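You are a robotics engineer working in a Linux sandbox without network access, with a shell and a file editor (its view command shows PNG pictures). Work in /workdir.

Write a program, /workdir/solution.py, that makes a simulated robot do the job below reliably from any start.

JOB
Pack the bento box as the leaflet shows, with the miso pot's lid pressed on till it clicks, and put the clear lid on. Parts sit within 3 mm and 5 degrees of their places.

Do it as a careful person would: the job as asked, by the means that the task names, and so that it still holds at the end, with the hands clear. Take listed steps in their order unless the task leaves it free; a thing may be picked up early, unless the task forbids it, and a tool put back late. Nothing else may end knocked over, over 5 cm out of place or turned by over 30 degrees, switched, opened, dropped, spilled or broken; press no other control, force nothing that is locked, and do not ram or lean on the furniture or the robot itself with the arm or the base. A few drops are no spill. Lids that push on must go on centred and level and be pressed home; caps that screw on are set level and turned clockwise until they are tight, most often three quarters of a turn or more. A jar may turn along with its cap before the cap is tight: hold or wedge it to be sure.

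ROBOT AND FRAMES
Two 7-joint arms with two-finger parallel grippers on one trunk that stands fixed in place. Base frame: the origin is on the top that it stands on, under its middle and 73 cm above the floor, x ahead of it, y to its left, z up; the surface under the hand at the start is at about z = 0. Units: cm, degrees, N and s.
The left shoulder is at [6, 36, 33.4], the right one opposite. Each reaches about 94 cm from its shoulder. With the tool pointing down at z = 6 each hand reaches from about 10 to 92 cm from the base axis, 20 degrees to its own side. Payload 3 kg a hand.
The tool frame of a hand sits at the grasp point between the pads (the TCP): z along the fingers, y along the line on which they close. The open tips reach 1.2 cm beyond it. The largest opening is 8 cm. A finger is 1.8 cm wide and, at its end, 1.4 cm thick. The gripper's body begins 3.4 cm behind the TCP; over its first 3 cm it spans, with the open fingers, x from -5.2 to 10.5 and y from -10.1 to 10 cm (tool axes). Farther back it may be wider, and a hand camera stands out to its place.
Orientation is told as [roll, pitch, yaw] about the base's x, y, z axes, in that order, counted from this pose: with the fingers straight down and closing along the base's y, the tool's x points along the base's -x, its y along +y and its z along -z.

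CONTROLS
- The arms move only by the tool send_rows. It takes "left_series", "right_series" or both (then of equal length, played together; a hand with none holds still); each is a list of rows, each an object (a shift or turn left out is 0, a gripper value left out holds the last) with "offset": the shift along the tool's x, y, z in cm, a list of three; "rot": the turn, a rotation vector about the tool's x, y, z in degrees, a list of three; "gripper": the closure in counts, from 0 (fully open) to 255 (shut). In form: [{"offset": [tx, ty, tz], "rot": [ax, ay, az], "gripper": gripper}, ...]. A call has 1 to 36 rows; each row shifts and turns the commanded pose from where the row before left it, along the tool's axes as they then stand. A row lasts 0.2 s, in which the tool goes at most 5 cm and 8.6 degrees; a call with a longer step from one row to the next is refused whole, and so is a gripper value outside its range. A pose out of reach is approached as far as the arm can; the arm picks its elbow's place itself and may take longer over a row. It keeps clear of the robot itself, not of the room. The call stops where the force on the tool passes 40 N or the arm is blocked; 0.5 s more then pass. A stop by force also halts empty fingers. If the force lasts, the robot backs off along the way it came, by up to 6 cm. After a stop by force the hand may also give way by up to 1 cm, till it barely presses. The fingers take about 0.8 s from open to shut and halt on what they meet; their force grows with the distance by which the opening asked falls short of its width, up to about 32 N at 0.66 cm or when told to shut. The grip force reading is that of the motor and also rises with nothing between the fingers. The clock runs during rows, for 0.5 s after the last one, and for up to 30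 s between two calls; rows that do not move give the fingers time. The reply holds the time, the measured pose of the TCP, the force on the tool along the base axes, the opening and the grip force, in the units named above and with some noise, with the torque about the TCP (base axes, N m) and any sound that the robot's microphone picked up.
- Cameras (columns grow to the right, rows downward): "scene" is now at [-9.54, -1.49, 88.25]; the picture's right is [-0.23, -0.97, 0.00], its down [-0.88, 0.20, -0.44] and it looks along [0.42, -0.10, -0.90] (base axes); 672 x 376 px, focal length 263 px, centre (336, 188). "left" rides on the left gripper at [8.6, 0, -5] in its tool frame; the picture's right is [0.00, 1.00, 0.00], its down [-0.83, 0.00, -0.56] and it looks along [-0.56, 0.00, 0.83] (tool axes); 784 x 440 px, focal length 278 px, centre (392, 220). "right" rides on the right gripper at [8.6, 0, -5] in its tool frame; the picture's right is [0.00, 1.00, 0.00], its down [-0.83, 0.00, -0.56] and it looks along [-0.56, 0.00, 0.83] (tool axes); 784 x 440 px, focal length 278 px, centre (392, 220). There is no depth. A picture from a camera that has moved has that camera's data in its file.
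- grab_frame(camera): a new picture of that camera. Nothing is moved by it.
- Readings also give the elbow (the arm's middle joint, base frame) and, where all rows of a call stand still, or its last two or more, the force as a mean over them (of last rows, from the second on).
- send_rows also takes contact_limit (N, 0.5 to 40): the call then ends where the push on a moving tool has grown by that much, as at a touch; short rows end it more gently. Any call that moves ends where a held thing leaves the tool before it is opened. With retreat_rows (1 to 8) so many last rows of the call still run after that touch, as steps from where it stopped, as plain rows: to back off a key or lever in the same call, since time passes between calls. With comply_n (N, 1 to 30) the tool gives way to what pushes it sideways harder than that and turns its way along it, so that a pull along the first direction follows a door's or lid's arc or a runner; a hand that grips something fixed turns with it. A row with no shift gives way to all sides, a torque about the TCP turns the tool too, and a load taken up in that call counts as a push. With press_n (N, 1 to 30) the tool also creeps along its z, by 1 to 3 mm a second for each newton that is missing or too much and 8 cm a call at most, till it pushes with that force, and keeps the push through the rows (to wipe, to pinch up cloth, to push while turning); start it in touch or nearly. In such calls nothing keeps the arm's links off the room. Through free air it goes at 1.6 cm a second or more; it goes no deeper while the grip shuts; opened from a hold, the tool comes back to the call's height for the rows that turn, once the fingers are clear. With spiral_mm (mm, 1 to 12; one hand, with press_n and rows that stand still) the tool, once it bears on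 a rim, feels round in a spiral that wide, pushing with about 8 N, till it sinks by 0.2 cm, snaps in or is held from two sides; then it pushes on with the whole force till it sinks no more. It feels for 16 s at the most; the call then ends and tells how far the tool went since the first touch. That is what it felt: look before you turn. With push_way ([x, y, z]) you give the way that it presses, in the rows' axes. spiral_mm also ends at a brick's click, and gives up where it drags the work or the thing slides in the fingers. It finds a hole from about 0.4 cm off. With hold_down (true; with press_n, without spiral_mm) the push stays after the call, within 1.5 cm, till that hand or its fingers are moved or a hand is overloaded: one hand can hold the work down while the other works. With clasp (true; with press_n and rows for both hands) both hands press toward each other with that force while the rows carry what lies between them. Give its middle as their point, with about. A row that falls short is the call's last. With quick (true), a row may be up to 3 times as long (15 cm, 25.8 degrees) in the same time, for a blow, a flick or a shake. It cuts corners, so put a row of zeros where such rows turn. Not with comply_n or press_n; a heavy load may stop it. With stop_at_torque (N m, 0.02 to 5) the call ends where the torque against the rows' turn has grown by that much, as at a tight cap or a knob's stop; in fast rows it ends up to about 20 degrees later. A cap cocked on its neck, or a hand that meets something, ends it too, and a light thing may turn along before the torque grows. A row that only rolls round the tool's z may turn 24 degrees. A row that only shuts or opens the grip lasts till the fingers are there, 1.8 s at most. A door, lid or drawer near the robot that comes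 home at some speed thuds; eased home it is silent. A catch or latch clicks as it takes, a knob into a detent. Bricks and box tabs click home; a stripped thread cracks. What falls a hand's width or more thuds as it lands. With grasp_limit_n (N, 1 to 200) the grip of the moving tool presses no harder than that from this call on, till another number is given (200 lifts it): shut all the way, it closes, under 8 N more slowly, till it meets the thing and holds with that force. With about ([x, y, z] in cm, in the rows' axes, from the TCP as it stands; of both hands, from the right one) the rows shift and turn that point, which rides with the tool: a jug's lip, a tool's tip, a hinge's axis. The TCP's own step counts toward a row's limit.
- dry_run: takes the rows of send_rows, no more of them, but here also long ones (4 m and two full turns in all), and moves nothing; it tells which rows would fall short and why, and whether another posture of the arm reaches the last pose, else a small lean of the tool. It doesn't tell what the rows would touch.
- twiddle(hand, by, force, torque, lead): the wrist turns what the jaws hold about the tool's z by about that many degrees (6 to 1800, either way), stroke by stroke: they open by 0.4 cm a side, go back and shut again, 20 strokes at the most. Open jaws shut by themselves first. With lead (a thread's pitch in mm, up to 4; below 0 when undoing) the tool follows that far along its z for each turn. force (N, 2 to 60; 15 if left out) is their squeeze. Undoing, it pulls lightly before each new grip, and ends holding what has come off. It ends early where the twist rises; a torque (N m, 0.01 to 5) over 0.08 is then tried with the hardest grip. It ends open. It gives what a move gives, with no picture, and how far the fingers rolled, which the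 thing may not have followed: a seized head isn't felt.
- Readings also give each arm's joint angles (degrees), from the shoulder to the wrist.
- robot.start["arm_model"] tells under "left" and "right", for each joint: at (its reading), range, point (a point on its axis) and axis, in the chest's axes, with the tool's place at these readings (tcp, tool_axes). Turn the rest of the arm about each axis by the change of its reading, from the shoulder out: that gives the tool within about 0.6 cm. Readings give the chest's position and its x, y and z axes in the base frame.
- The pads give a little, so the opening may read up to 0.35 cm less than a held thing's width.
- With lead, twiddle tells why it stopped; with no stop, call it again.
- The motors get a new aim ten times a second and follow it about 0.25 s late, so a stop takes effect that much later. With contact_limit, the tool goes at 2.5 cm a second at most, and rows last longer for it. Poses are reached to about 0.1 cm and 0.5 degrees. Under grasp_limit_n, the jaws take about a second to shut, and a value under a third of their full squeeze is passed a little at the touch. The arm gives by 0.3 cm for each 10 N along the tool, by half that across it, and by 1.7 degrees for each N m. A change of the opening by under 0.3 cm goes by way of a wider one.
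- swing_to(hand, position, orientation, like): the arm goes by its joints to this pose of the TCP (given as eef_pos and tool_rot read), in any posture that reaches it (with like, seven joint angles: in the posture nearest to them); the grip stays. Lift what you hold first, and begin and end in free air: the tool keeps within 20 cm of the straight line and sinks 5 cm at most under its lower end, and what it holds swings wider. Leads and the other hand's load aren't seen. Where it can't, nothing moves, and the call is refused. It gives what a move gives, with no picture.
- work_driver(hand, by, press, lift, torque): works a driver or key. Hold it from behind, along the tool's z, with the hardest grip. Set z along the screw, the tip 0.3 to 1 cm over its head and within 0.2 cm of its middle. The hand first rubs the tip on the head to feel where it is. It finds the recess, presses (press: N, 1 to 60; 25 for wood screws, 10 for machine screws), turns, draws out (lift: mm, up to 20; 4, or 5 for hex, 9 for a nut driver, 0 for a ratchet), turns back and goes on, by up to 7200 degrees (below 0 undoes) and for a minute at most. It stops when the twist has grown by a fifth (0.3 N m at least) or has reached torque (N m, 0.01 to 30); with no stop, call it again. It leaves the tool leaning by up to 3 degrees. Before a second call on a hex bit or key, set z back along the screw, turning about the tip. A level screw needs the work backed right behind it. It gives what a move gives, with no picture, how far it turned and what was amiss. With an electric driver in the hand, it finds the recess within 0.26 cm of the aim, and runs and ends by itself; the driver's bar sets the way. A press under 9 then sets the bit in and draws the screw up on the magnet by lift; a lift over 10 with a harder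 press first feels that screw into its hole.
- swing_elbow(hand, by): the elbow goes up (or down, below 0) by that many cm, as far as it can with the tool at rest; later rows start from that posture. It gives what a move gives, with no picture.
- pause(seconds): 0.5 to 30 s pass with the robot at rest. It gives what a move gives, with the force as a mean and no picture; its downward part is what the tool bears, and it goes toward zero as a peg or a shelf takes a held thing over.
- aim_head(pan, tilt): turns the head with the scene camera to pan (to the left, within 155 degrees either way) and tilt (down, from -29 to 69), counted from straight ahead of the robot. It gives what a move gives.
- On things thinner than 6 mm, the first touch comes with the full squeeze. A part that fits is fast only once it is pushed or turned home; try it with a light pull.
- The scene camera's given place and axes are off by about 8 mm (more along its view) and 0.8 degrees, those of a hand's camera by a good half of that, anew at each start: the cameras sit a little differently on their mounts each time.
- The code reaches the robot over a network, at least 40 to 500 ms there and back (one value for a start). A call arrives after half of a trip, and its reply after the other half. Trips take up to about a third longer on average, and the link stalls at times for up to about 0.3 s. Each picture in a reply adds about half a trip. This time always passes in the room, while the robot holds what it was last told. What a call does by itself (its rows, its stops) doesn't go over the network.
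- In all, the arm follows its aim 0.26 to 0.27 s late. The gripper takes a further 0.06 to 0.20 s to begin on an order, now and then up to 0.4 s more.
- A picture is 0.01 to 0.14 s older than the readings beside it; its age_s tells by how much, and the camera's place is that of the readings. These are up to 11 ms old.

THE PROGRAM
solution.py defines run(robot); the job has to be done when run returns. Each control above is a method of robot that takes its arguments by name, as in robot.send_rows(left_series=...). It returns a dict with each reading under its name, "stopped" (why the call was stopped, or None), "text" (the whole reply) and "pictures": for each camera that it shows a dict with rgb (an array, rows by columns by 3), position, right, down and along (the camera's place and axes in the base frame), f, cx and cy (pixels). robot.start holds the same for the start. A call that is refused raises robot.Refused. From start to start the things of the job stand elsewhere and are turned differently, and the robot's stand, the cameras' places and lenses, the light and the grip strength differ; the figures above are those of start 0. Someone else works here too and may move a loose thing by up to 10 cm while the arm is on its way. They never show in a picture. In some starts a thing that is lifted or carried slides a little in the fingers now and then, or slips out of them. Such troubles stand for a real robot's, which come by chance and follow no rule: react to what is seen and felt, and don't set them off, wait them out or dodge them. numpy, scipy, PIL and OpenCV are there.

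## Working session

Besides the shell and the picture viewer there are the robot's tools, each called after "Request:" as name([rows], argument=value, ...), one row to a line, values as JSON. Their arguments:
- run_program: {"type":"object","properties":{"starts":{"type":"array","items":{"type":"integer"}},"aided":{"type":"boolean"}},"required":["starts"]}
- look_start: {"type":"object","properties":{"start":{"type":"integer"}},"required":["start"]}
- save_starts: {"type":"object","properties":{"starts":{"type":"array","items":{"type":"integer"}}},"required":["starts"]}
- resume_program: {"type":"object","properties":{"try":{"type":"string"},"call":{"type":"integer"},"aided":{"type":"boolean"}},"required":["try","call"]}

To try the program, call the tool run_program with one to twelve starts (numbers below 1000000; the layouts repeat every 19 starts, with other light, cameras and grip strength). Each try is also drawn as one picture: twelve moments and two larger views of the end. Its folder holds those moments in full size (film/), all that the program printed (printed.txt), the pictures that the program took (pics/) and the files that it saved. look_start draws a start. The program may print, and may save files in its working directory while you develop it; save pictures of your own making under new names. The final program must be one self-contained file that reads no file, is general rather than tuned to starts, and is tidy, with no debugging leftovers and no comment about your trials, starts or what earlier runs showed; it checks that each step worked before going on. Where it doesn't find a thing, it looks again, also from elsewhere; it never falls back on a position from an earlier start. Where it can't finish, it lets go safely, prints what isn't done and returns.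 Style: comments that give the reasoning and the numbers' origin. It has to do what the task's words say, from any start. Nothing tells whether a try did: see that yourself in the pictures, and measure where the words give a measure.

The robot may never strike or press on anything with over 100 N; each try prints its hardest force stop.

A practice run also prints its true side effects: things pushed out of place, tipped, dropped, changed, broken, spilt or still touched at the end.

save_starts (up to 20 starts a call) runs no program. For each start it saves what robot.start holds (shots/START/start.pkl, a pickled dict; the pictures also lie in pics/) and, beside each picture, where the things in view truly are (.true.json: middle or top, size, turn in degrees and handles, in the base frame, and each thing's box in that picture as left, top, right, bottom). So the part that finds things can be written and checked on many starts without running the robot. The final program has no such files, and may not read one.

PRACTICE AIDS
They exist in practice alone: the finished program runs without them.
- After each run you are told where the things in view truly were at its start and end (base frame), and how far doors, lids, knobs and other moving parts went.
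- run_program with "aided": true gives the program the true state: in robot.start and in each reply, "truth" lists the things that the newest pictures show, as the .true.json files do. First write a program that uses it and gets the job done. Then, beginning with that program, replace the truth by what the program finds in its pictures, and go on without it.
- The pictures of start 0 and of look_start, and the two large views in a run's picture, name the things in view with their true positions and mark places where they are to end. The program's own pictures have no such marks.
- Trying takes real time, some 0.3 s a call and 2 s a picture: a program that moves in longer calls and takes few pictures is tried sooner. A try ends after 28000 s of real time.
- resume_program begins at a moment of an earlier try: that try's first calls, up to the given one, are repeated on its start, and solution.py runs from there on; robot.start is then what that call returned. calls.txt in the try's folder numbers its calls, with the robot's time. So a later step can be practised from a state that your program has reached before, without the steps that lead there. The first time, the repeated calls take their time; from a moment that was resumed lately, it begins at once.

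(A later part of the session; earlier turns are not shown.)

```bash
cd /workdir; cat src/00_head.py src/10_arm.py
```

```text
"""Packs the bento box as its leaflet shows. Units: cm, degrees, N."""
import warnings
from collections import namedtuple
from dataclasses import dataclass
from itertools import islice, product

import cv2
import numpy as np
from scipy.ndimage import gaussian_filter1d, minimum_filter1d
from scipy.optimize import least_squares
from scipy.spatial.distance import cdist
from scipy.spatial.transform import Rotation

# The angles of a thing that stands on end are ambiguous, but any of them will do.
warnings.filterwarnings('ignore', 'Gimbal lock')

# An upright thing's pose is [x, y, height of its foot, yaw]. That of a tumbled thing or of a
# tool is [x, y, z, yaw, pitch, roll]; a tool's pitch is a lean about the line on which it closes.


@dataclass(frozen=True)
class Part:
    name: str
    size: tuple          # along its own x, y and z; the fingers close along y
    period: int          # turn after which it is the same again; 0 for a round thing
    bite: float = 0.0    # how far the finger tips go down past its top
    force: float = 8.0   # squeeze: food is soft, the cups are thin
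    drop: float = 0.0    # height from which it is let go in the box

    @property
    def large(self):
        return self.size[0] > 10


@dataclass(eq=False)
class Thing:
    part: Part
    pose: np.ndarray
    place: np.ndarray = None   # in the box's frame, once it has been packed
    home: np.ndarray = None    # where it last stood before it was lifted
    fallen: bool = False       # whether it has ever fallen, or fallen over

    @property
    def tumbled(self):
        return len(self.pose) == 6

    @property
    def middle(self):
        return middle_of(self.part, self.pose)

    def seen_at(self, pose):
        """Takes a new pose; of the turns that look alike upright, the one nearest to the old."""
        if len(pose) == 4:
            period = self.part.period
            pose[3] = self.pose[3] + (wrap(pose[3] - self.pose[3], period) if period else 0)
        self.pose = pose


# The fingers flare out 1.9 cm above their tips and would wedge against the box's wall,
# so the wide pieces are held by their top and let go a little above the floor.
BOX = Part('bento box', (24.4, 18.4, 4.8), 180)
LONG_DIVIDER = Part('long divider', (23.4, 0.4, 3.8), 180, 1.7, 200)
SHORT_DIVIDER = Part('short divider', (17.4, 0.4, 3.8), 180, 1.7, 200)
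RICE = Part('rice roll', (3.0, 5.0, 3.0), 180, 0.9, 8, 0.25)
OMELETTE = Part('omelette slice', (3.2, 4.8, 2.4), 180, 0.75, 8, 0.45)
GREEN_CUP = Part('green side cup', (4.75, 4.75, 2.1), 0, 0.55, 5, 0.5)
ORANGE_CUP = Part('orange side cup', (4.75, 4.75, 2.1), 0, 0.55, 5, 0.5)
MEATBALL = Part('meatball', (3.1, 3.1, 2.8), 0, 1.55, 3)
TOMATO = Part('cherry tomato', (2.9, 2.9, 2.6), 0, 1.45, 6)
SUSHI = Part('sushi roll', (3.1, 3.1, 2.6), 360, 1.6, 6, 0.15)
POT = Part('miso pot', (2.8, 2.8, 2.6), 0, 1.6, 8, 0.15)
POT_LID = Part('pot lid', (3.1, 3.1, 1.1), 0, 0.8, 200)
CLEAR_LID = Part('bento lid', (25.4, 19.4, 3.3), 180, 1.3, 200)
SHEET = Part('leaflet', (42.0, 0.0, 26.2), 180)   # its pose is that of its lower edge

FLOOR = 0.5        # the box's floor above the table
RIM = 4.8          # and its rim
CUP_RIM = 2.6      # a side cup's rim, in the box
CUP_FLOOR = 0.4    # and its floor, above its foot
RACK = 1.0         # the dividers' foot in their rack
BOARD = 0.8        # the chopping board's top above the table
COVERED = 3.8      # the clear lid's foot when it is home on the box
LEAN = 0.577       # the leaflet leans back by 30 degrees: this much for each cm of height

DIVIDERS = (LONG_DIVIDER, SHORT_DIVIDER)
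CUPS = (GREEN_CUP, ORANGE_CUP)
BALLS = (TOMATO, MEATBALL)
# What sits in or on another part, and how far above that part's foot.
SEATS = {MEATBALL: (ORANGE_CUP, CUP_FLOOR), TOMATO: (GREEN_CUP, CUP_FLOOR), POT_LID: (POT, 2.0)}

# The leaflet's steps in their order, each with its place as measured on the
# leaflet's plan: from the box's middle to the right, away from the reader, up, turn.
LEAFLET = [
    (LONG_DIVIDER, (0, 0, FLOOR, 0)),
    (SHORT_DIVIDER, (0, 0, FLOOR, 90)),
    (RICE, (-9.6, 4.5, FLOOR, 0)),
    (RICE, (-6.0, 4.5, FLOOR, 0)),
    (RICE, (-2.4, 4.5, FLOOR, 0)),
    (OMELETTE, (-8.3, -4.5, FLOOR, 0)),
    (OMELETTE, (-3.7, -4.5, FLOOR, 0)),
    (ORANGE_CUP, (8.7, 4.5, FLOOR, 0)),
    (GREEN_CUP, (3.3, 4.5, FLOOR, 0)),
    (MEATBALL, (8.7, 4.5, FLOOR + CUP_FLOOR, 0)),
    (TOMATO, (3.3, 4.5, FLOOR + CUP_FLOOR, 0)),
    (SUSHI, (2.4, -4.5, FLOOR, 0)),
    (SUSHI, (6.0, -4.5, FLOOR, 0)),
    (POT, (9.6, -4.5, FLOOR, 0)),
    (POT_LID, (9.6, -4.5, FLOOR + 2.0, 0)),
    (CLEAR_LID, (0, 0, COVERED, 0)),
]


class Trouble(Exception):
    """A step that could not be done."""


def wrap(angle, period=360):
    return (angle + period / 2) % period - period / 2


def heading(yaw):
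    return np.array([np.cos(np.radians(yaw)), np.sin(np.radians(yaw))])


def bearing(vector):
    return np.degrees(np.arctan2(vector[1], vector[0]))


def apart(a, b):
    """Distance between two places, seen from above."""
    return float(np.hypot(a[0] - b[0], a[1] - b[1]))


def attitude(pose):
    return Rotation.from_euler('ZYX', np.append(pose[3:], [0, 0])[:3], degrees=True)


def placed(pose, points):
    """Points of a thing's own frame, in the base frame."""
    return np.asarray(points, float) @ attitude(pose).as_matrix().T + pose[:3]


def frame(pose):
    """A pose as a 4 x 4 matrix. A tool's frame is then that of an upright thing in its grip."""
    return np.block([[attitude(pose).as_matrix(), np.c_[pose[:3]]], [0, 0, 0, 1]])


def pose_of(matrix):
    return np.append(matrix[:3, 3], Rotation.from_matrix(matrix[:3, :3]).as_euler('ZYX', degrees=True))


def tilt(pose):
    return np.degrees(np.arccos(np.clip(frame(pose)[2, 2], -1, 1)))


def middle_of(part, pose):
    return placed(pose, [0, 0, part.size[2] / 2])


def compose(pose, inner):
    """The pose of what sits at `inner` in the frame of a thing at `pose`."""
    if len(pose) == 6:
        return pose_of(frame(pose) @ frame(inner))
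    return np.r_[placed(pose, inner[:3]), pose[3] + inner[3], inner[4:]]


def relative(pose, other):
    """The pose `other` in the frame of a thing at `pose`."""
    if len(pose) == 6:
        return pose_of(np.linalg.inv(frame(pose)) @ frame(other))
    c, s = heading(pose[3])
    x, y, z = other[:3] - pose[:3]
    return np.r_[c * x + s * y, c * y - s * x, z, other[3] - pose[3], other[4:]]

# ------------------------------------------------------------------ the arms

SHOULDERS = {'left': np.array([6.0, 36.0, 33.4]), 'right': np.array([6.0, -36.0, 33.4])}
UPPER_ARM, FOREARM = 32.66, 39.28   # from joint to joint, by the arm's model
CAMERA_MOUNT = np.array([8.62, 0.0, -5.05])
CAMERA_DOWN = 34.2   # the pitch at which a hand's camera looks straight down
TIP = 1.2            # the finger tips beyond the TCP
FARTHEST = 66.0      # x that the wrist's top may reach: the wall behind the leaflet is at 75
TRAVEL = 8.5         # TCP height at which the finger tips clear the box's rim by 2.5 cm


def tool_axes(yaw, pitch, roll=0.0):
    turn = Rotation.from_euler('xyz', [roll, pitch, yaw], degrees=True)
    return turn.as_matrix() @ np.diag([-1.0, 1.0, -1.0])


def tool_for_camera(x, y, z, yaw, pitch):
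    """The tool's pose that puts its camera at x, y, z."""
    return np.r_[np.array([x, y, z]) - tool_axes(yaw, pitch) @ CAMERA_MOUNT, yaw, pitch, 0]


def raised(tool, z):
    return np.r_[tool[:2], z, tool[3:]]


def swung(tool, pivot, turn):
    """The tool's pose after a turn (a rotation vector in the base's axes) about a point."""
    rotation = Rotation.from_rotvec(turn, degrees=True)
    axes = rotation.as_matrix() @ tool_axes(*tool[3:]) @ tool_axes(0, 0)
    roll, pitch, yaw = Rotation.from_matrix(axes).as_euler('xyz', degrees=True)
    return np.r_[pivot + rotation.apply(tool[:3] - pivot), tool[3] + wrap(yaw - tool[3]), pitch, roll]


def bend(wrist):
    """The upper arm's lean forward and the elbow's inner angle, for a wrist this far from the shoulder."""
    span = np.clip(np.linalg.norm(wrist), 10, 70)
    at_shoulder, at_elbow = (np.degrees(np.arccos((UPPER_ARM**2 + side**2 - opposite**2) / (2 * UPPER_ARM * side)))
                             for side, opposite in ((span, FOREARM), (FOREARM, span)))
    return bearing([wrist[2], np.hypot(*wrist[:2])]) - at_shoulder, at_elbow


def hand_blocks(opening):
    """The hand as blocks (lowest and highest corner) in the tool's frame, for y >= 0.

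    The first three are the body, the electronics and the camera; the others make
    a finger, which is 1.4 thick and from 1.9 above its tip flares by 0.7 for each cm.
    """
    blocks = [[[-2.7, -1, -12], [2.7, 10.1, -3.4]],
              [[-5.7, -1, -12], [-2.7, 3.5, -5.2]],
              [[2.7, -1, -12], [11.0, 2.4, -5.7]]]
    for flare in (0, 0.15, 0.3, 0.45, 0.6, 0.75, 0.9, 1.2):
        lowest = TIP - (1.85 + flare / 0.7 if flare else 0)
        blocks.append([[-0.9, opening / 2, -3.4], [0.9, opening / 2 + 1.38 + flare, lowest]])
    return np.array(blocks)


# Points along the lower edges of the hand's body; with them, the finger tips and the wrist.
BODY = np.array([[x, side * high[1], high[2]] for low, high in hand_blocks(0)[:3]
                 for x in (low[0], high[0]) for side in np.linspace(-1, 1, 5)])
HAND = np.vstack([BODY, [-0.9, 0, TIP], [0.9, 0, TIP],
                  *([*5.5 * heading(turn), z] for turn in range(0, 360, 45) for z in (-12, -21, -31))])


class Arm:
    """One arm. Rows are steps from the commanded pose, so that pose is tracked here."""

    def __init__(self, robot, side):
        self.robot, self.side = robot, side
        self.sign = 1 if side == 'right' else -1
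        self.shoulder = SHOULDERS[side]
        self.other_shoulder = SHOULDERS['left' if side == 'right' else 'right']
        self.aim = np.zeros(6)
        self.holding = False
        self.gripped = 0.0    # the opening at which the fingers last came to rest on something
        self.clicks = 0
        self.leaflet = None   # its pose, once it has been seen
        self._read(robot.start)
        self._adopt()

    def _read(self, reply):
        def reading(name):
            return reply[f'{self.side}_{name}']
        roll, pitch, yaw = reading('tool_rot')
        self.at = np.r_[reading('eef_pos'), self.aim[3] + wrap(yaw - self.aim[3]), pitch, roll]
        self.opening = reading('opening')
        self.joints = reading('joint angles')
        self.elbow_out = self.sign * (self.shoulder[1] - reading('elbow')[1])
        text = reply.get('text', '')
        self.text = text  # DEV
        self.force = np.array(reply.get(f'{self.side}_mean force', reading('wrist_force')))  # DEV
        self.torque = np.array(reading('torque'))  # DEV
        self.clicks += any(line.startswith('heard') and ('snap' in line or 'click' in line)
                           for line in text.splitlines())
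        if 'left the tool' in text or self.opening < max(0.45 * self.gripped, 0.15):
            self.holding = False

    def _adopt(self):
        """After a stop, or a pose out of reach, the robot goes on from where it is."""
        self.aim = self.at.copy()

    def _rows(self, way, step, turn):
        """Rows through the poses of `way`, each with the pose that it ends at."""
        rows, last, axes = [], self.aim, tool_axes(*self.aim[3:])
        for goal in way:
            start = last
            count = max(np.linalg.norm(goal[:3] - start[:3]) / step,
                        np.linalg.norm(goal[3:] - start[3:]) / turn, 1)
            for pose in np.linspace(start, goal, int(np.ceil(count)) + 1)[1:]:
                new_axes = tool_axes(*pose[3:])
                rot = Rotation.from_matrix(axes.T @ new_axes).as_rotvec(degrees=True)
                row = {'offset': (axes.T @ (pose[:3] - last[:3])).tolist(), 'rot': rot.tolist()}
                rows.append((row, pose))
                last, axes = pose, new_axes
        return rows

    def _send(self, rows, **options):
        reply = self.robot.send_rows(**{f'{self.side}_series': rows}, **options)
        self._read(reply)
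        return reply['stopped']

    def move(self, *way, step=4.0, opening=None, **options):
        """Goes through the poses in straight lines. Tells whether it got to the last."""
        rows = self._rows([np.asarray(pose, float) for pose in way], step, turn=6.5)
        if opening is not None:
            # The fingers are empty; under a grasp limit they would close too slowly.
            rows[0][0]['gripper'], options['grasp_limit_n'] = self._counts(opening), 200
        for first in range(0, len(rows), 36):
            batch = rows[first:first + 36]
            self.aim = batch[-1][1]
            stopped = self._send([row for row, _ in batch], **options)
            if (stopped or np.linalg.norm(self.at[:3] - self.aim[:3]) > 0.6
                    or np.abs(self.at[3:] - self.aim[3:]).max() > 3):
                self._adopt()
                return False
        return True

    def feel_to(self, goal, limit=3.0, step=0.5):
        """Goes slowly to `goal`, unless it touches something with `limit` first."""
        return self.move(self.aim + goal - self.at, step=step, contact_limit=limit)

    def trim(self, goal, within=0.06, level=0.12):
        """Takes out what is read to be left of the way to `goal`. Tells whether it moved freely.

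        The joints stick and slip by about 1 mm, so a full correction would overshoot.
        """
        for _ in range(5 if level > 0.1 else 8):
            error = goal - self.at
            if np.hypot(*error[:2]) < within and abs(error[2]) < level and abs(error[3]) < 5 * within:
                break
            if not self.move(self.aim + 0.65 * error, contact_limit=3):
                return False
        return True

    def drag(self, shift, force):
        """Moves by `shift` while pressing down; the first rows let the push build up."""
        self.move(*[self.aim] * 3, self.aim + shift, step=0.1, press_n=force)
        self._adopt()

    @staticmethod
    def _counts(opening):
        return int(round(255 * (1 - min(max(opening, 0), 8) / 8)))

    def open_to(self, opening):
        self.holding = False
        if self._send([{'gripper': self._counts(opening)}]):
            self._adopt()

    def shut(self, force):
        if self._send([{'gripper': 255}], grasp_limit_n=force):
            self._adopt()
        self.gripped = self.opening

    def rest(self, seconds=0.5):
        self._read(self.robot.pause(seconds=seconds))

    def azimuth(self, place):
        return bearing(place[:2] - self.shoulder[:2])

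    def yaw_for(self, place, yaw):
        """`yaw` plus the whole turns that the last joint needs (its range: -209 to 119)."""
        middle = self.azimuth(place) + self.sign * 45
        return middle + wrap(yaw - middle)

    def wrist(self, tool):
        """The wrist, from the shoulder: by the arm's model 20.7 behind the TCP and 8.8 beside the tool's axis."""
        along = tool_axes(*tool[3:])[:, 2]
        flange = tool[:3] - 20.7 * along - self.shoulder
        outward = np.append(flange[:2], 0)
        outward -= (outward @ along) * along
        return flange - 8.8 * outward / np.linalg.norm(outward)

    def reach(self, tool):
        """How far (cm) a pose lies within what the arm reaches with its elbow up.

        The wrist can be from 21.1 to 71.9 away from the shoulder. With the hand high and near,
        the elbow goes back, and so outward; more than 5 cm of that could meet a side wall.
        """
        wrist = self.wrist(tool)
        span, back = np.linalg.norm(wrist), -UPPER_ARM * heading(bend(wrist)[0])[1]
        return min(span - 21.3, 70.5 - span, 5 - max(back, 0) * self.sign * heading(bearing(wrist))[1])

    def room(self, tool):
        """How much farther ahead a pose could lie, before the back wall or the leaflet is too near."""
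        axes = tool_axes(*tool[3:])
        room = FARTHEST - tool[0] + 31 * axes[0, 2]
        if self.leaflet is None:
            return room
        x, y, z = attitude(self.leaflet).inv().apply(HAND @ axes.T + tool[:3] - self.leaflet[:3]).T
        # Near the table the finger tips feel their way, and may come closer.
        margin = np.minimum(0.1 * z, 0.8)
        facing = (np.abs(x) < SHEET.size[0] / 2 + 2 * margin) & (z < SHEET.size[2] + 1.5)
        return (LEAN * z - y - margin)[facing].min(initial=room)

    def ease(self, tool):
        """Like `reach`, with the room ahead and the last joint's range counted in."""
        return min(self.reach(tool), 3 * self.room(tool) + 0.1,
                   (150 - abs(tool[3] - self.azimuth(tool) - self.sign * 45)) / 10)

    def base_gap(self, tool):
        """How far the hand's body is from the axis of the other arm's base; it needs about 10 cm."""
        points = BODY @ tool_axes(*tool[3:]).T + tool[:3]
        return np.hypot(*(points[:, :2] - self.other_shoulder[:2]).T).min()

    def eased(self, tool):
        """A pose shifted till it is in easy reach, and clear of what is ahead and of the other arm's base."""
        tool = tool + [min(self.room(tool), 0), 0, 0, 0, 0, 0]
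        for _ in range(40):
            if self.reach(tool) < 1.5:
                tool[:2] += heading(self.azimuth(tool)) * (1 if apart(tool, self.shoulder) < 50 else -1)
            elif self.base_gap(tool) < 12:
                tool[:2] += heading(bearing(tool[:2] - self.other_shoulder[:2]))
            else:
                break
        return tool + [min(self.room(tool), 0), 0, 0, 0, 0, 0]

    def can_follow(self, *way):
        """Asks the robot whether all of this way is in reach and clear of itself."""
        rows = [row for row, _ in self._rows(way, step=25.0, turn=60.0)]
        return 'fall short' not in self.robot.dry_run(**{f'{self.side}_series': rows})['text']

    def route(self, start, goal, height=TRAVEL):
        """A way from one pose to another: up, across and down.

        It bends round the arm's own shoulder, which the tool can't come near. Near the
        other arm's base it goes straight in and out, and turns only from 25 cm off,
        where even the clear lid's corners pass.
        """
        height = max(height, min(start[2], goal[2]))
        rise, arrive = (raised(pose, max(height, pose[2])) for pose in (start, goal))
        leave, come = rise.copy(), arrive.copy()
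        for pose in (leave, come):
            away = pose[:2] - self.other_shoulder[:2]
            pose[:2] += heading(bearing(away)) * max(25 - np.hypot(*away), 0)
        across = np.linspace(leave, come, int(max(apart(leave, come) / 12, abs(come[3] - leave[3]) / 20)) + 2)
        nearest = min(apart(leave, self.shoulder), apart(come, self.shoulder), 40)
        for pose in across[1:-1]:
            pose[:2] += heading(self.azimuth(pose)) * max(nearest - apart(pose, self.shoulder), 0)
            pose[:] = self.eased(pose)
        way, last = [], start
        for pose in [rise, *across, arrive, goal]:
            if np.abs(pose - last).max() > 0.02:
                way.append(pose)
                last = pose
        return way or [goal]

    def travel(self, goal, height=TRAVEL, **options):
        self.lift_elbow(12 if self.elbow_out > 4 else 70)
        return self.move(*self.route(self.aim, np.asarray(goal, float), height), **options)

    def rise(self):
        """Goes straight up, to the height for travel and by 3 cm at least."""
        return self.move(raised(self.aim, max(TRAVEL, self.aim[2] + 3)), step=1.5)

    def swing(self, pose):
        """Goes by the joints to an upright pose, with the elbow in the upright plane through it.

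        The hand has to be empty. The joints' zeros are offset by 14.6 and 206.8 degrees.
        """
        azimuth, (upper, elbow) = self.azimuth(pose), bend(self.wrist(pose))
        upper, elbow = upper - 14.6, 206.8 - elbow
        like = [self.sign * azimuth, upper, 0, elbow, 0, 180 - upper - elbow, self.sign * (azimuth - pose[3])]
        # The way may sink by 5 cm. Stretched out, the arm may have to draw in before it can rise.
        if self.aim[2] < 15 and not self.move(raised(self.aim, 16)):
            drawn = self.aim - np.r_[10 * heading(self.azimuth(self.aim)), 0, 0, 0, 0]
            self.move(drawn, raised(drawn, 16))
        try:
            self._read(self.robot.swing_to(hand=self.side, position=pose[:3].tolist(),
                                           orientation=[0, 0, float(wrap(pose[3]))],
                                           like=[float(angle) for angle in like]))
        except self.robot.Refused:
            return False
        self.at[3] = pose[3] + wrap(self.at[3] - pose[3])
        self.aim = pose if np.abs(self.at - pose).max() < 1 else self.at.copy()
        return self.aim is pose

    def lift_elbow(self, sunk=12):
        """From move to move the arm lets its elbow sink aside, where it is awkward and could meet a wall."""
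        if abs(self.joints[2]) < sunk:
            return
        if self.holding:
            self._read(self.robot.swing_elbow(hand=self.side, by=30))
        else:
            radius = np.clip(apart(self.aim, self.shoulder), 40, 62)
            place = self.shoulder[:2] + radius * heading(self.azimuth(self.aim))
            self.swing(self.eased(np.r_[place, 22, self.yaw_for(place, self.aim[3]), 0, 0]))

    def park(self):
        """Waits on its own side of the table, so high that the other arm passes below."""
        spot = np.r_[(50.0, -37, 58) if self.side == 'right' else (42.0, 46, 42), 0, 0, 0]
        if np.abs(self.aim - spot).max() > 1 and not self.swing(spot):
            self.lift_elbow(0)
            if not (self.swing(spot) or self.travel(spot, height=16)):
                raise Trouble(f'the {self.side} arm does not get out of the way')
```

```bash
cd /workdir; sed -n 1,520p src/30_job.py
```

```text
# ------------------------------------------------------------------ gripping

# tool: the tool's pose; width: of the thing between the fingers; opening: before closing;
# flaw: what speaks against it, on the scale of `Packer.effort`; odd: whether it is a makeshift.
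Grip = namedtuple('Grip', 'arm tool width opening flaw odd', defaults=[0.0, False])
HOVER = 4.6   # the last look is taken from this far above a grip
MEETING = np.array([39.0, 3.0, 20.0])   # where a divider changes hands: well within both arms' reach


def clearance(tool, opening, obstacles, width=np.inf):
    """Least distance (0.5 at most) between the hand and the obstacles' points, or the board's level.

    With the width of a thing to grip, the way of the closing fingers counts too.
    """
    axes, blocks = tool_axes(*tool[3:]), hand_blocks(opening)
    blocks[3:, 0, 1] = min(opening, width + 0.4) / 2
    lowest = tool[2] + np.minimum(blocks[:3, 0] * axes[2], blocks[:3, 1] * axes[2]).sum(1).min()
    x, y, z = axes.T @ obstacles.T - np.c_[tool[:3] @ axes]
    by_fingers = (np.abs(x) < 1.4) & (np.abs(y) < opening / 2 + 3.1) & (z < TIP + 0.5)
    points = np.c_[x, np.abs(y), z][by_fingers | (z < -2.9) & (np.abs(x) < 11.5) & (np.abs(y) < 10.6)]
    beyond = np.maximum(blocks[:, None, 0] - points, points - blocks[:, None, 1])
    gaps = np.linalg.norm(np.maximum(beyond, 0), axis=2) + np.minimum(beyond.max(2), 0)
    return min(gaps.min(initial=0.5), lowest - BOARD)


def wall_points(part, pose, inset=0.0):
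    """Points all over a thing's sides."""
    a, b, height = np.array(part.size) - [2 * inset, 2 * inset, 0]
    if part is CLEAR_LID:
        height = 1.3
    if part.period == 180:
        corners = np.array([[a, b], [-a, b], [-a, -b], [a, -b], [a, b]]) / 2
        edge = np.vstack([np.linspace(p, q, int(apart(p, q) / 0.6) + 2)
                          for p, q in zip(corners, corners[1:])])
    else:
        edge = heading(np.arange(0, 360, 15)).T * a / 2
    return placed(pose, np.vstack([np.c_[edge, np.full(len(edge), z)] for z in np.arange(height, 0, -1.0)]))


def inside(part, pose, points, margin=0.0):
    """Which of these points lie within a thing."""
    x, y, z = np.abs(attitude(pose).inv().apply(points - middle_of(part, pose))).T
    a, b, c = np.array(part.size) / 2 + margin
    return (z < c) & ((x < a) & (y < b) if part.period == 180 else np.hypot(x, y) < a)


def covers(part, pose, point, margin=0.0):
    """Whether a point lies within a thing's outline, seen from above."""
    return bool(inside(part, pose, np.append(point[:2], middle_of(part, pose)[2]), margin))


def lowest_tip(tool, opening):
    return placed(tool, list(product((-0.9, 0.9), (-opening / 2 - 1.4, opening / 2 + 1.4), [-TIP])))[:, 2].min()


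def tool_to_touch(point, angles):
    """The tool's pose that has its shut tips on a point. A leaning hand touches with their lower edge."""
    return np.r_[point - tool_axes(*angles) @ [-0.9 * np.clip(angles[1] / 10, -1, 1), 0, TIP], angles]


def drawn_back(tool, by):
    """The pose `by` cm higher in the plane between the fingers."""
    return np.r_[placed(tool * [1, 1, 1, 1, 0, 1], [0, 0, by]), tool[3:]]


def holds(part):
    """Every way in which fingers can close on a part, in its own frame.

    Each is the hand's turn, roll and lean, the width between the fingers and the point that they meet.
    """
    height = part.size[2]
    if part is CLEAR_LID:
        return [((turn, 0, lean), 1.2, (0, 0, height)) for turn in (0, 180) for lean in (0, 15, 25, 33, 40)]
    if part in DIVIDERS:
        # One that has to change hands is held 7 cm off its middle, to leave room for the other hand.
        return [((turn, roll, 0), height if roll % 180 else part.size[1], (x, 0, height / 2 + 1.5 * heading(roll)[0]))
                for turn in (0, 180) for roll in (0, 90, 180, 270) for x in ((-7, 7) if roll else (0, -3, 3, -6, 6))]
    turns = [*product(range(0, 360, 90 if part.period == 180 else 15), [0]), (0, 90), (0, -90)]
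    return [((turn, roll, lean), height if roll else part.size[turn % 180 == 0], (0, 0, height / 2))
            for turn, roll in turns for lean in range(-180, 180, 5)]


def purchases(thing, tool):
    """Where the pads can take hold, for a tool whose TCP is at the point of one of the `holds`; the best first.

    Each is its flaw, how far the tips go past that point, and how far aside. They may
    stop short of it where the thing's sides run parallel that far.
    """
    part = thing.part
    x, y, z = ((surface(part, thing.pose) - tool[:3]) @ tool_axes(*tool[3:])).T
    flat = not (part.large or part in BALLS)
    faces = [np.r_[[[0, 0]], 0.8 * np.c_[x, z][flat & (out > out.max() - 0.12)]] for out in (y, -y)]
    return sorted((30 * (1.3 - depth) + 50 * abs(aside), depth, aside)
                  for depth in (1.3, 0.9, 0.6, 0.35, 0.15, -0.15, -0.45, -0.7) if depth < part.size[2] / 2 + 0.2
                  for aside in ((0,) if part.large else (0, 0.35, -0.35, 0.65, -0.65, 1.1, -1.1))
                  if all(((abs(face[:, 0] - aside) < 0.7) & (face[:, 1] < depth - 0.14)).any() for face in faces))


def righting_lean(held):
    """The tool's pose, at the origin, whose lean makes a thing held at `held` as upright as it can."""
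    up = frame(held)[:3, 2]
    return np.array([0, 0, 0, 0, np.clip(bearing([up[2], -up[0]]), -35, 55), 0])


def tool_to_put(goal, held, like):
    """The tool's pose, near `like`, that brings a thing held at `held` (in its frame) to `goal`."""
    tool = np.r_[compose(goal, relative(held, np.zeros(4))), like[4:]]
    tool[3] = like[3] + wrap(tool[3] - like[3])
    return tool


# ------------------------------------------------------------------ the table

# Places from which the hand's camera looks down to search the table; the first
# three take in all of it, the others look past what the fingers may have hidden.
STATIONS = [(38, -5, 40), (40, -33, 34), (31, 20, 34),
            (46, 8, 34), (38, 28, 30), (46, -18, 32), (28, -32, 32), (22, 8, 30), (48, -40, 36)]
# Things that are easily told go first; a doubtful one can't then be taken to lie on them.
SEARCH_ORDER = (CLEAR_LID, POT_LID, GREEN_CUP, ORANGE_CUP, OMELETTE, SUSHI, RICE, POT,
                LONG_DIVIDER, SHORT_DIVIDER, TOMATO, MEATBALL)
SURE = 0.4    # likeness times the outline's support, above which a thing counts as seen


class Table:
    """What is where, as seen by the hands' cameras."""

    def __init__(self, robot):
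        self.robot = robot
        self.arms = {side: Arm(robot, side) for side in ('right', 'left')}
        self.mounts, self.colours = {}, {}
        self.arm = None      # the one at work; the other waits out of its way
        self.box = None
        self.things = []

    @property
    def other(self):
        return next(arm for arm in self.arms.values() if arm is not self.arm)

    def look(self, load=3.3):
        arm = self.arm
        picture = self.robot.grab_frame(camera=arm.side)['pictures'][arm.side]
        view = View(picture, arm.at[:3], self.mounts.get(arm.side, np.zeros(6)), arm.opening, load * arm.holding)
        self.colours[arm.side] = table_colour(view, self.colours.get(arm.side))
        if self.colours[arm.side] is None:
            raise Trouble('the table is not to be seen')
        view.balance(self.colours[arm.side])
        return view

    def look_from(self, x, y, z, yaw=0.0, pitch=CAMERA_DOWN):
        """Looks with the camera there, or as near to that as the arm gets with ease."""
        arm = self.arm
        tool = tool_for_camera(x, y, z, yaw, pitch)
        tool[3] = arm.yaw_for(tool, yaw)
        tool, opening = arm.eased(tool), None if arm.holding else 8
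        if not arm.travel(tool, opening=opening):
            arm.lift_elbow(0)
            arm.travel(tool, opening=opening)
        return self.look()

    def look_down_on(self, place, z, pitch=24.0):
        """Looks straight down on a place, with as little turning of the hand as will do.

        At the usual pitch the place shows well clear of the fingers.
        """
        arm = self.arm
        if arm.holding:
            # A load is kept level, so the camera stands back instead.
            back = (z - RIM) * np.tan(np.radians(25.5 - arm.aim[4]))
            return self.look_from(*place[:2] - back * heading(arm.aim[3]), z, *arm.aim[3:5])

        def awkwardness(yaw):
            tool = tool_for_camera(*place[:2], z, yaw, pitch)
            return (abs(yaw - arm.aim[3]) + 60 * max(0, 3 - arm.ease(tool))
                    + 60 * max(0, 12 - arm.base_gap(tool)))
        yaws = [arm.aim[3], *arm.sign * np.arange(0.0, 181, 45)]
        return self.look_from(*place[:2], z, min(yaws, key=awkwardness), pitch)

    def look_round(self, place, z):
        """Four pictures of a place: from above, and from 29 degrees to three sides."""
        views = [self.look_down_on(place, z)]
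        yaw = self.arm.aim[3]
        for turn, pitch in ((65, 32), (180, 5), (295, 32)):
            views.append(self.look_from(*place[:2] + 0.55 * z * heading(yaw + turn), z, yaw, pitch))
        return views

    def use(self, arm):
        if arm is self.arm:
            return
        for other in self.arms.values():
            if other is not arm:
                other.park()
        self.arm = arm
        if self.box is None:
            # The hand starts above the leaflet, which stands 26 cm high.
            arm.move(raised(arm.aim, max(arm.aim[2], 34)))
        elif arm.side not in self.mounts:
            self.calibrate()

    def calibrate(self):
        """Finds how the camera really sits on the hand: it may be off by up to 1 cm.

        Shifted views tell the camera's turn, turned views its shift.
        """
        s = self.arm.sign
        for _ in range(3):
            views = [self.look_from(self.box[0] + dx, self.box[1] + dy, *rest) for dx, dy, *rest in (
                (3, 14 * s, 27), (3, -14 * s, 27), (-6, 0, 20, 0, 0),
                (0, -11 * s, 19, 90 * s, 0), (9, 0, 20, 180 * s, 0))]
            mount, box, agreement = calibrate(views, self.box)
            note('calibrated', self.arm.side, mount, box, agreement)  # DEV
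            # The box may have been moved between the pictures; one more has to bear them out.
            if agreement > 0.4:
                self.mounts[self.arm.side] = mount
                self.set_box(box)
                self.locate_box()
                if apart(box, self.box) < 0.25:
                    return
            else:
                self.find_box()
        raise Trouble('the box does not keep still enough to set the camera by')

    def packed(self, part):
        return next((thing for thing in self.things if thing.part is part and thing.place is not None), None)

    def seat(self, part):
        """The packed thing that `part` belongs in or on, if any."""
        return self.packed(SEATS[part][0]) if part in SEATS else None

    def foot_height(self, view, part, pose):
        """What a thing stands on: its seat, the box's floor, the rack, the board or the table."""
        if part in (BOX, CLEAR_LID):
            return 0.0
        seats = CUPS if part in BALLS else SEATS.get(part, ())[:1]
        for thing in self.things:
            if thing.part in seats and not thing.tumbled and apart(thing.pose, pose) < 1.5:
                return thing.pose[2] + SEATS[part][1]
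        if covers(BOX, self.box, pose):
            return FLOOR
        if part in DIVIDERS:
            return RACK
        around = view.project(pose[:3] * [1, 1, 0] + ring(*np.add(part.size[:2], 1.6), BOARD))[None]
        board, table = (view.sample(view.paint(paint), around).sum() for paint in ('board', 'table'))
        return BOARD if board > table else 0.0

    @staticmethod
    def measure(view, part, pose):
        """Fits a thing that is near `pose`. Gives its pose, and how sure it is to be there."""
        pose, agreement = fit(view, part, pose, (0, 1, 3) if part.period == 180 else (0, 1))
        if part is SUSHI:
            turn = filling_turn(view, pose)
            if turn is None:
                return pose, 0.0
            pose[3] += wrap(turn - pose[3])
        return pose, agreement * min(likeness(view, part, pose), 1)

    def candidates(self, view, part, middle, radius):
        """(sureness, pose) of all that looks like `part` near a place, the surest first."""
        level = {BOX: 0, CLEAR_LID: 0, LONG_DIVIDER: RACK, SHORT_DIVIDER: RACK}.get(part, BOARD / 2)
        found = []
        for pose in matches(view, part, middle, radius, level):
            foot = self.foot_height(view, part, pose)
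            ray = pose[:3] + [0, 0, part.size[2] * 0.7] - view.position
            pose[:3] += ray * (foot - level) / ray[2]
            pose, sureness = self.measure(view, part, pose)
            found.append((sureness, pose))
        return sorted(found, key=lambda entry: -entry[0])

    def taken(self, part, pose, but=None):
        """Whether this place is known to hold another thing that `part` doesn't stack with."""
        stacks = [{top, seat} for top, (seat, _) in SEATS.items()]
        return any(covers(thing.part, thing.pose, pose, 0.5) or covers(part, pose, thing.middle)
                   for thing in self.things
                   if thing is not but and not (thing.place is not None and {part, thing.part} in stacks))

    def believable(self, sureness, pose):
        """The box's walls mirror things, so it takes more to believe in one there."""
        return sureness > SURE + 0.15 * covers(BOX, self.box, pose, 1.0)

    def find_box(self):
        for station in STATIONS:
            view = self.look_from(*station)
            for pose in matches(view, BOX, view.position, 22, 0)[:2]:
                # Till the camera is set, the box may seem 1 cm too high or too low.
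                pose, agreement = fit(view, BOX, pose, (0, 1, 2, 3), 1.0)
                if agreement * likeness(view, BOX, pose) > 0.65:
                    self.set_box(pose * [1, 1, 0, 1])
                    return
        raise Trouble('the box is not to be found')

    def find_leaflet(self):
        """It stands beyond the box, where a leaning hand could meet it."""
        for shift in (0, 12, -12):
            view = self.look_from(self.box[0] + 8, self.box[1] + shift, 40, 0, 20)
            for pose in matches(view, SHEET, self.box + [26, 0, 0, 0], 16, 0)[:2]:
                pose, agreement = fit(view, SHEET, pose, reach=1.5)
                note('leaflet', pose, agreement, likeness(view, SHEET, pose))  # DEV
                if agreement * likeness(view, SHEET, pose) > SURE:
                    for arm in self.arms.values():
                        arm.leaflet = pose
                    return
        raise Trouble('the leaflet is not to be found')

    def set_box(self, pose):
        """The box is the same both ways round; its x axis is taken to point to the right."""
        pose[3] = -90 + wrap(pose[3] + 90, 180)
        for thing in self.things:
            if covers(BOX, self.box, thing.middle):
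                thing.pose = compose(pose, relative(self.box, thing.pose))
        self.box = pose

    def see_box(self, view):
        """Measures the box again. Tells whether the picture showed it well."""
        pose, sureness = fit(view, BOX, self.box, reach=0.5)
        if sureness < 0.55:
            for sureness, pose in self.candidates(view, BOX, self.box, 13)[:1]:
                sureness -= 0.1
        note('   box', pose - self.box, sureness, DEV.error(BOX, pose))  # DEV
        if sureness >= 0.55:
            self.set_box(pose)
        return sureness >= 0.55

    def locate_box(self):
        """Measures the box with all of its rim in view, looking again if it has moved."""
        low = 31 if self.arm.holding else 26
        for z in (low, low + 9, low + 2):
            before = self.box
            if (self.see_box(self.look_down_on(self.box, z, CAMERA_DOWN))
                    and apart(before, self.box) < 2 and z < low + 9):
                return
        self.find_box()

    def box_still(self, view):
        """Whether a close, slanting picture (good to 0.2 cm) shows the box where it was."""
        pose, agreement = fit(view, BOX, self.box, reach=0.5, strict=False)
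        note('   box still?', pose - self.box, agreement, DEV.error(BOX, self.box))  # DEV
        return agreement > 0.45 and apart(pose, self.box) < 0.3 and abs(pose[3] - self.box[3]) < 1.3

    def survey(self):
        """Finds all that is still to be packed, looking from one station after another."""
        wanted = [part for part, _ in LEAFLET]
        self.things = [thing for thing in self.things if thing.place is not None]
        for thing in self.things:
            wanted.remove(thing.part)
        views = [self.look_from(*station) for station in STATIONS[:2]]
        for station in STATIONS[2:]:
            views.append(self.look_from(*station))
            for part in SEARCH_ORDER:
                found = [entry for view in views if part in wanted
                         for entry in self.candidates(view, part, view.position, 0.75 * view.position[2])]
                for sureness, pose in sorted(found, key=lambda entry: -entry[0]):
                    if part in wanted and not self.taken(part, pose) and self.believable(sureness, pose):
                        self.things.append(Thing(part, pose))
                        wanted.remove(part)
                        note('found', part.name, pose, sureness, DEV.error(part, pose))  # DEV
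            if not wanted:
                return
            views = []
        raise Trouble('not found: ' + ', '.join(part.name for part in wanted))

    def seek(self, view, thing, near, radius):
        """(sureness, pose) of the best match for an upright thing near a place that is not another thing."""
        return next((entry for entry in self.candidates(view, thing.part, near, radius)
                     if not self.taken(thing.part, entry[1], thing)), (0.0, thing.pose))

    def see(self, view, thing, radius=13.0):
        """Measures a thing again, where it was or else near by. Tells whether it was seen."""
        part = thing.part
        pose, sureness = self.measure(view, part, thing.pose)
        if sureness < SURE + 0.15:
            other = self.seek(view, thing, thing.pose, radius)
            if other[0] > sureness + 0.1:
                sureness, pose = other
        note('   see', part.name, pose, '%.2f' % sureness, DEV.error(part, pose))  # DEV
        if sureness > SURE:
            thing.seen_at(pose)
        return sureness > SURE

    def see_divider(self, thing):
        """Measures the loose dividers near this one. Tells whether it was seen.

        With an end hidden, one passes for the other; so each has to show both its ends.
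        """
        around = thing.pose
        for back, z in ((3.5, 24), (7.0, 27), (0.5, 22)):
            view = self.look_from(around[0] - back, around[1], z, wrap(around[3] + 90, 180), 14)
            for divider in self.things:
                if divider.part in DIVIDERS and divider.place is None and not divider.tumbled:
                    poses = (between_ends(view, divider.part, pose)
                             for sureness, pose in self.candidates(view, divider.part, around, 13) if sureness > SURE)
                    pose = next((pose for pose in poses if pose is not None), None)
                    note('   ends', divider.part.name, None if pose is None else DEV.error(divider.part, pose))  # DEV
                    if pose is not None:
                        divider.seen_at(pose)
            if thing.pose is not around:
                return True
        return False

    def inspect(self, thing):
        """Measures the box, then a thing in it (a ball with its cup) from above. Tells whether it was seen."""
        self.locate_box()
        # The lamp may glare in one picture, so the next is taken from a little aside.
        for shift, z in (((0, 0), 18), ((1.5, 1.5), 21), ((-1.5, -1.5), 17), ((0, 0), 24)):
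            view = self.look_down_on(thing.pose[:2] + shift, z)
            if self.see(view, thing, 2.0):
                cup = self.seat(thing.part) if thing.part in BALLS else None
                group = [thing, cup] if cup and self.see(view, cup, 2.0) else [thing]
                # The rim in the same picture cancels the arm's error, but the part
                # of it that shows from so near is too small to be trusted far.
                rim, agreement = fit(view, BOX, self.box, reach=0.2)
                note('   rim', rim - self.box, agreement)  # DEV
                if agreement > 0.3 and apart(rim, self.box) < 0.2 and abs(rim[3] - self.box[3]) < 0.6:
                    for each in group:
                        each.pose = compose(self.box, relative(rim, each.pose))
                return True
        return False

    def clues(self, views, thing):
        known = [Thing(BOX, self.box), Thing(SHEET, self.arm.leaflet), *self.things]
        return [Clues(view, thing.part, [other for other in known if other is not thing]) for view in views]

    def examine(self, thing, near):
        """Looks all round a place for a thing that may lie anyhow. Tells whether it is there."""
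        part = thing.part
        for radius in (12, 5) if part.large else (6, 3):
            views = self.look_round(near, 32 if part.large else 18)
            # A fall may have pushed the neighbours about.
            for other in self.things:
                if not (other is thing or other.tumbled or other.part.large) and apart(other.pose, near) < 8:
                    self.see(views[0], other, 2.5)
            clues = self.clues(views, thing)
            score, pose = best_pose(clues, part, near, radius)
            aside, near = apart(near, middle_of(part, pose)), middle_of(part, pose)
            note('   examine', part.name, '%.2f' % score, near, pose[3:], 'tilt %.0f' % tilt(pose), DEV.lying(part, near))  # DEV
            if score < FAINT.get(part, 0.55):
                return False
            if aside < radius / 2:
                break
        expected = frame(thing.pose)[:3, 2]
        thing.seen_at(self.standing(clues, part, pose))
        if part in MARKED and tilt(thing.pose) < 40:
            # A marked face comes to 4 % or more, a plain one to 2.5 % at most.
            upright = (np.median([markings(view, part, thing.pose) for view in views]) > 0.032) == MARKED[part]
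        else:
            # On its side it hides both faces; a wrong guess shows once it has been stood up.
            upright = part not in MARKED or frame(pose)[:3, 2] @ expected > 0
        if not upright:
            thing.pose = rolled(part, thing.pose, 180)
        thing.fallen |= thing.tumbled
        note('   LIES', thing.pose, 'tilt %.0f' % tilt(thing.pose))  # DEV
        return True

    def standing(self, clues, part, pose):
        """The upright pose of a thing, if standing on the ground agrees with the pictures about as well as `pose`."""
        if part in DIVIDERS or tilt(pose) > 32:
            return pose
        level = np.r_[middle_of(part, pose)[:2], 0, pose[3]]
        level[2] = self.foot_height(clues[0].view, part, level)
        (free, _), (score, refined) = refine(clues, part, pose, 0), refine(clues, part, level, [1, 1, 0, 0, 0, 1])
        # How far one edge would be lifted, and how far the middle; the pictures leave this much in doubt.
        slant, rise = np.radians(tilt(pose)) * max(part.size), middle_of(part, pose)[2] - middle_of(part, level)[2]
        if score < 0.85 * free and (slant > 0.9 or abs(rise) > 0.6):
            return pose
        measured = [self.measure(clue.view, part, refined[:4]) for clue in clues]
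        level, sureness = max(measured, key=lambda entry: entry[1])
        return level if sureness > SURE else pose

    def find(self, thing):
        """Looks for a thing that is not where it was: round that place, then all over."""
        part, thing.place = thing.part, None
        note('   FIND', part.name)  # DEV
        # The clear lid may lie on the box, and hide it.
        if part is not CLEAR_LID:
            self.locate_box()
        if thing.fallen and self.examine(thing, thing.middle):
            return
        for station in (None, *STATIONS):
            view = self.look_from(*station) if station else self.look_down_on(thing.middle, 27)
            radius = 0.75 * view.position[2]
            sureness, pose = self.seek(view, thing, view.position, radius)
            if self.believable(sureness, pose) and not thing.fallen:
                thing.seen_at(pose)
                note('   found', pose, sureness, DEV.error(part, pose))  # DEV
                return
            score, pose = best_pose(self.clues([view], thing), part, view.position, radius)
            note('   search', '%.2f' % score, middle_of(part, pose), DEV.lying(part, pose))  # DEV
            if score > FAINT.get(part, 0.55) and self.examine(thing, middle_of(part, pose)):
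                return
        self.survey()

    def obstacles(self, *but):
        """Points all over the box, the other things, the leaflet's foot and the dividers' rack (12 x 8 x 2.2)."""
        others = [thing for thing in self.things if thing not in but]
        first, second = (thing.pose if thing.home is None else thing.home
                         for thing in self.things if thing.part in DIVIDERS)
        rack = np.r_[(first[:2] + second[:2]) / 2, 0, first[3]]
        return np.vstack([wall_points(BOX, self.box), wall_points(BOX, self.box, 0.4),
                          placed(self.arm.leaflet, [[x, LEAN * z, z] for x in np.linspace(-21, 21, 61) for z in range(5)]),
                          placed(rack, np.mgrid[-6:6:16j, -4:4:11j, 1.2:2.2:2j].reshape(3, -1).T),
                          *(wall_points(thing.part, thing.pose) for thing in others),
                          *(surface(thing.part, thing.pose) for thing in others if not thing.part.large)])

    def free_spots(self, thing):
        """Poses on the board or table with room all round, where both hands reach; the nearest first."""
        view = self.look_from(32, 18, 30, self.arm.sign * 45.0)
        xs, ys = np.arange(12, 48, 0.25), np.arange(-30, 40, 0.25)
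        spots = []
        for paint, z in (('board', BOARD), ('table', 0.0)):
            bare = cv2.blur(view.from_above(view.paint(paint) * view.clear, xs, ys, z), (3, 3)) > 0.5
            room = cv2.distanceTransform(np.pad(bare, 1).astype(np.uint8), cv2.DIST_L2, 5)[1:-1, 1:-1] * 0.25
            spots += [np.array([xs[i], ys[j], z, self.box[3]])
                      for i, j in np.argwhere(room[::6, ::6] > 3.6) * 6]
        return sorted(spots, key=lambda spot: apart(spot, thing.pose) + 30 * sum(
            max(0, 3 - arm.ease(np.r_[spot[:2], TRAVEL + 1, 90 * arm.sign, 0, 0])) for arm in self.arms.values()))


# ------------------------------------------------------------------ the job

class Packer(Table):

    def __init__(self, robot):
```

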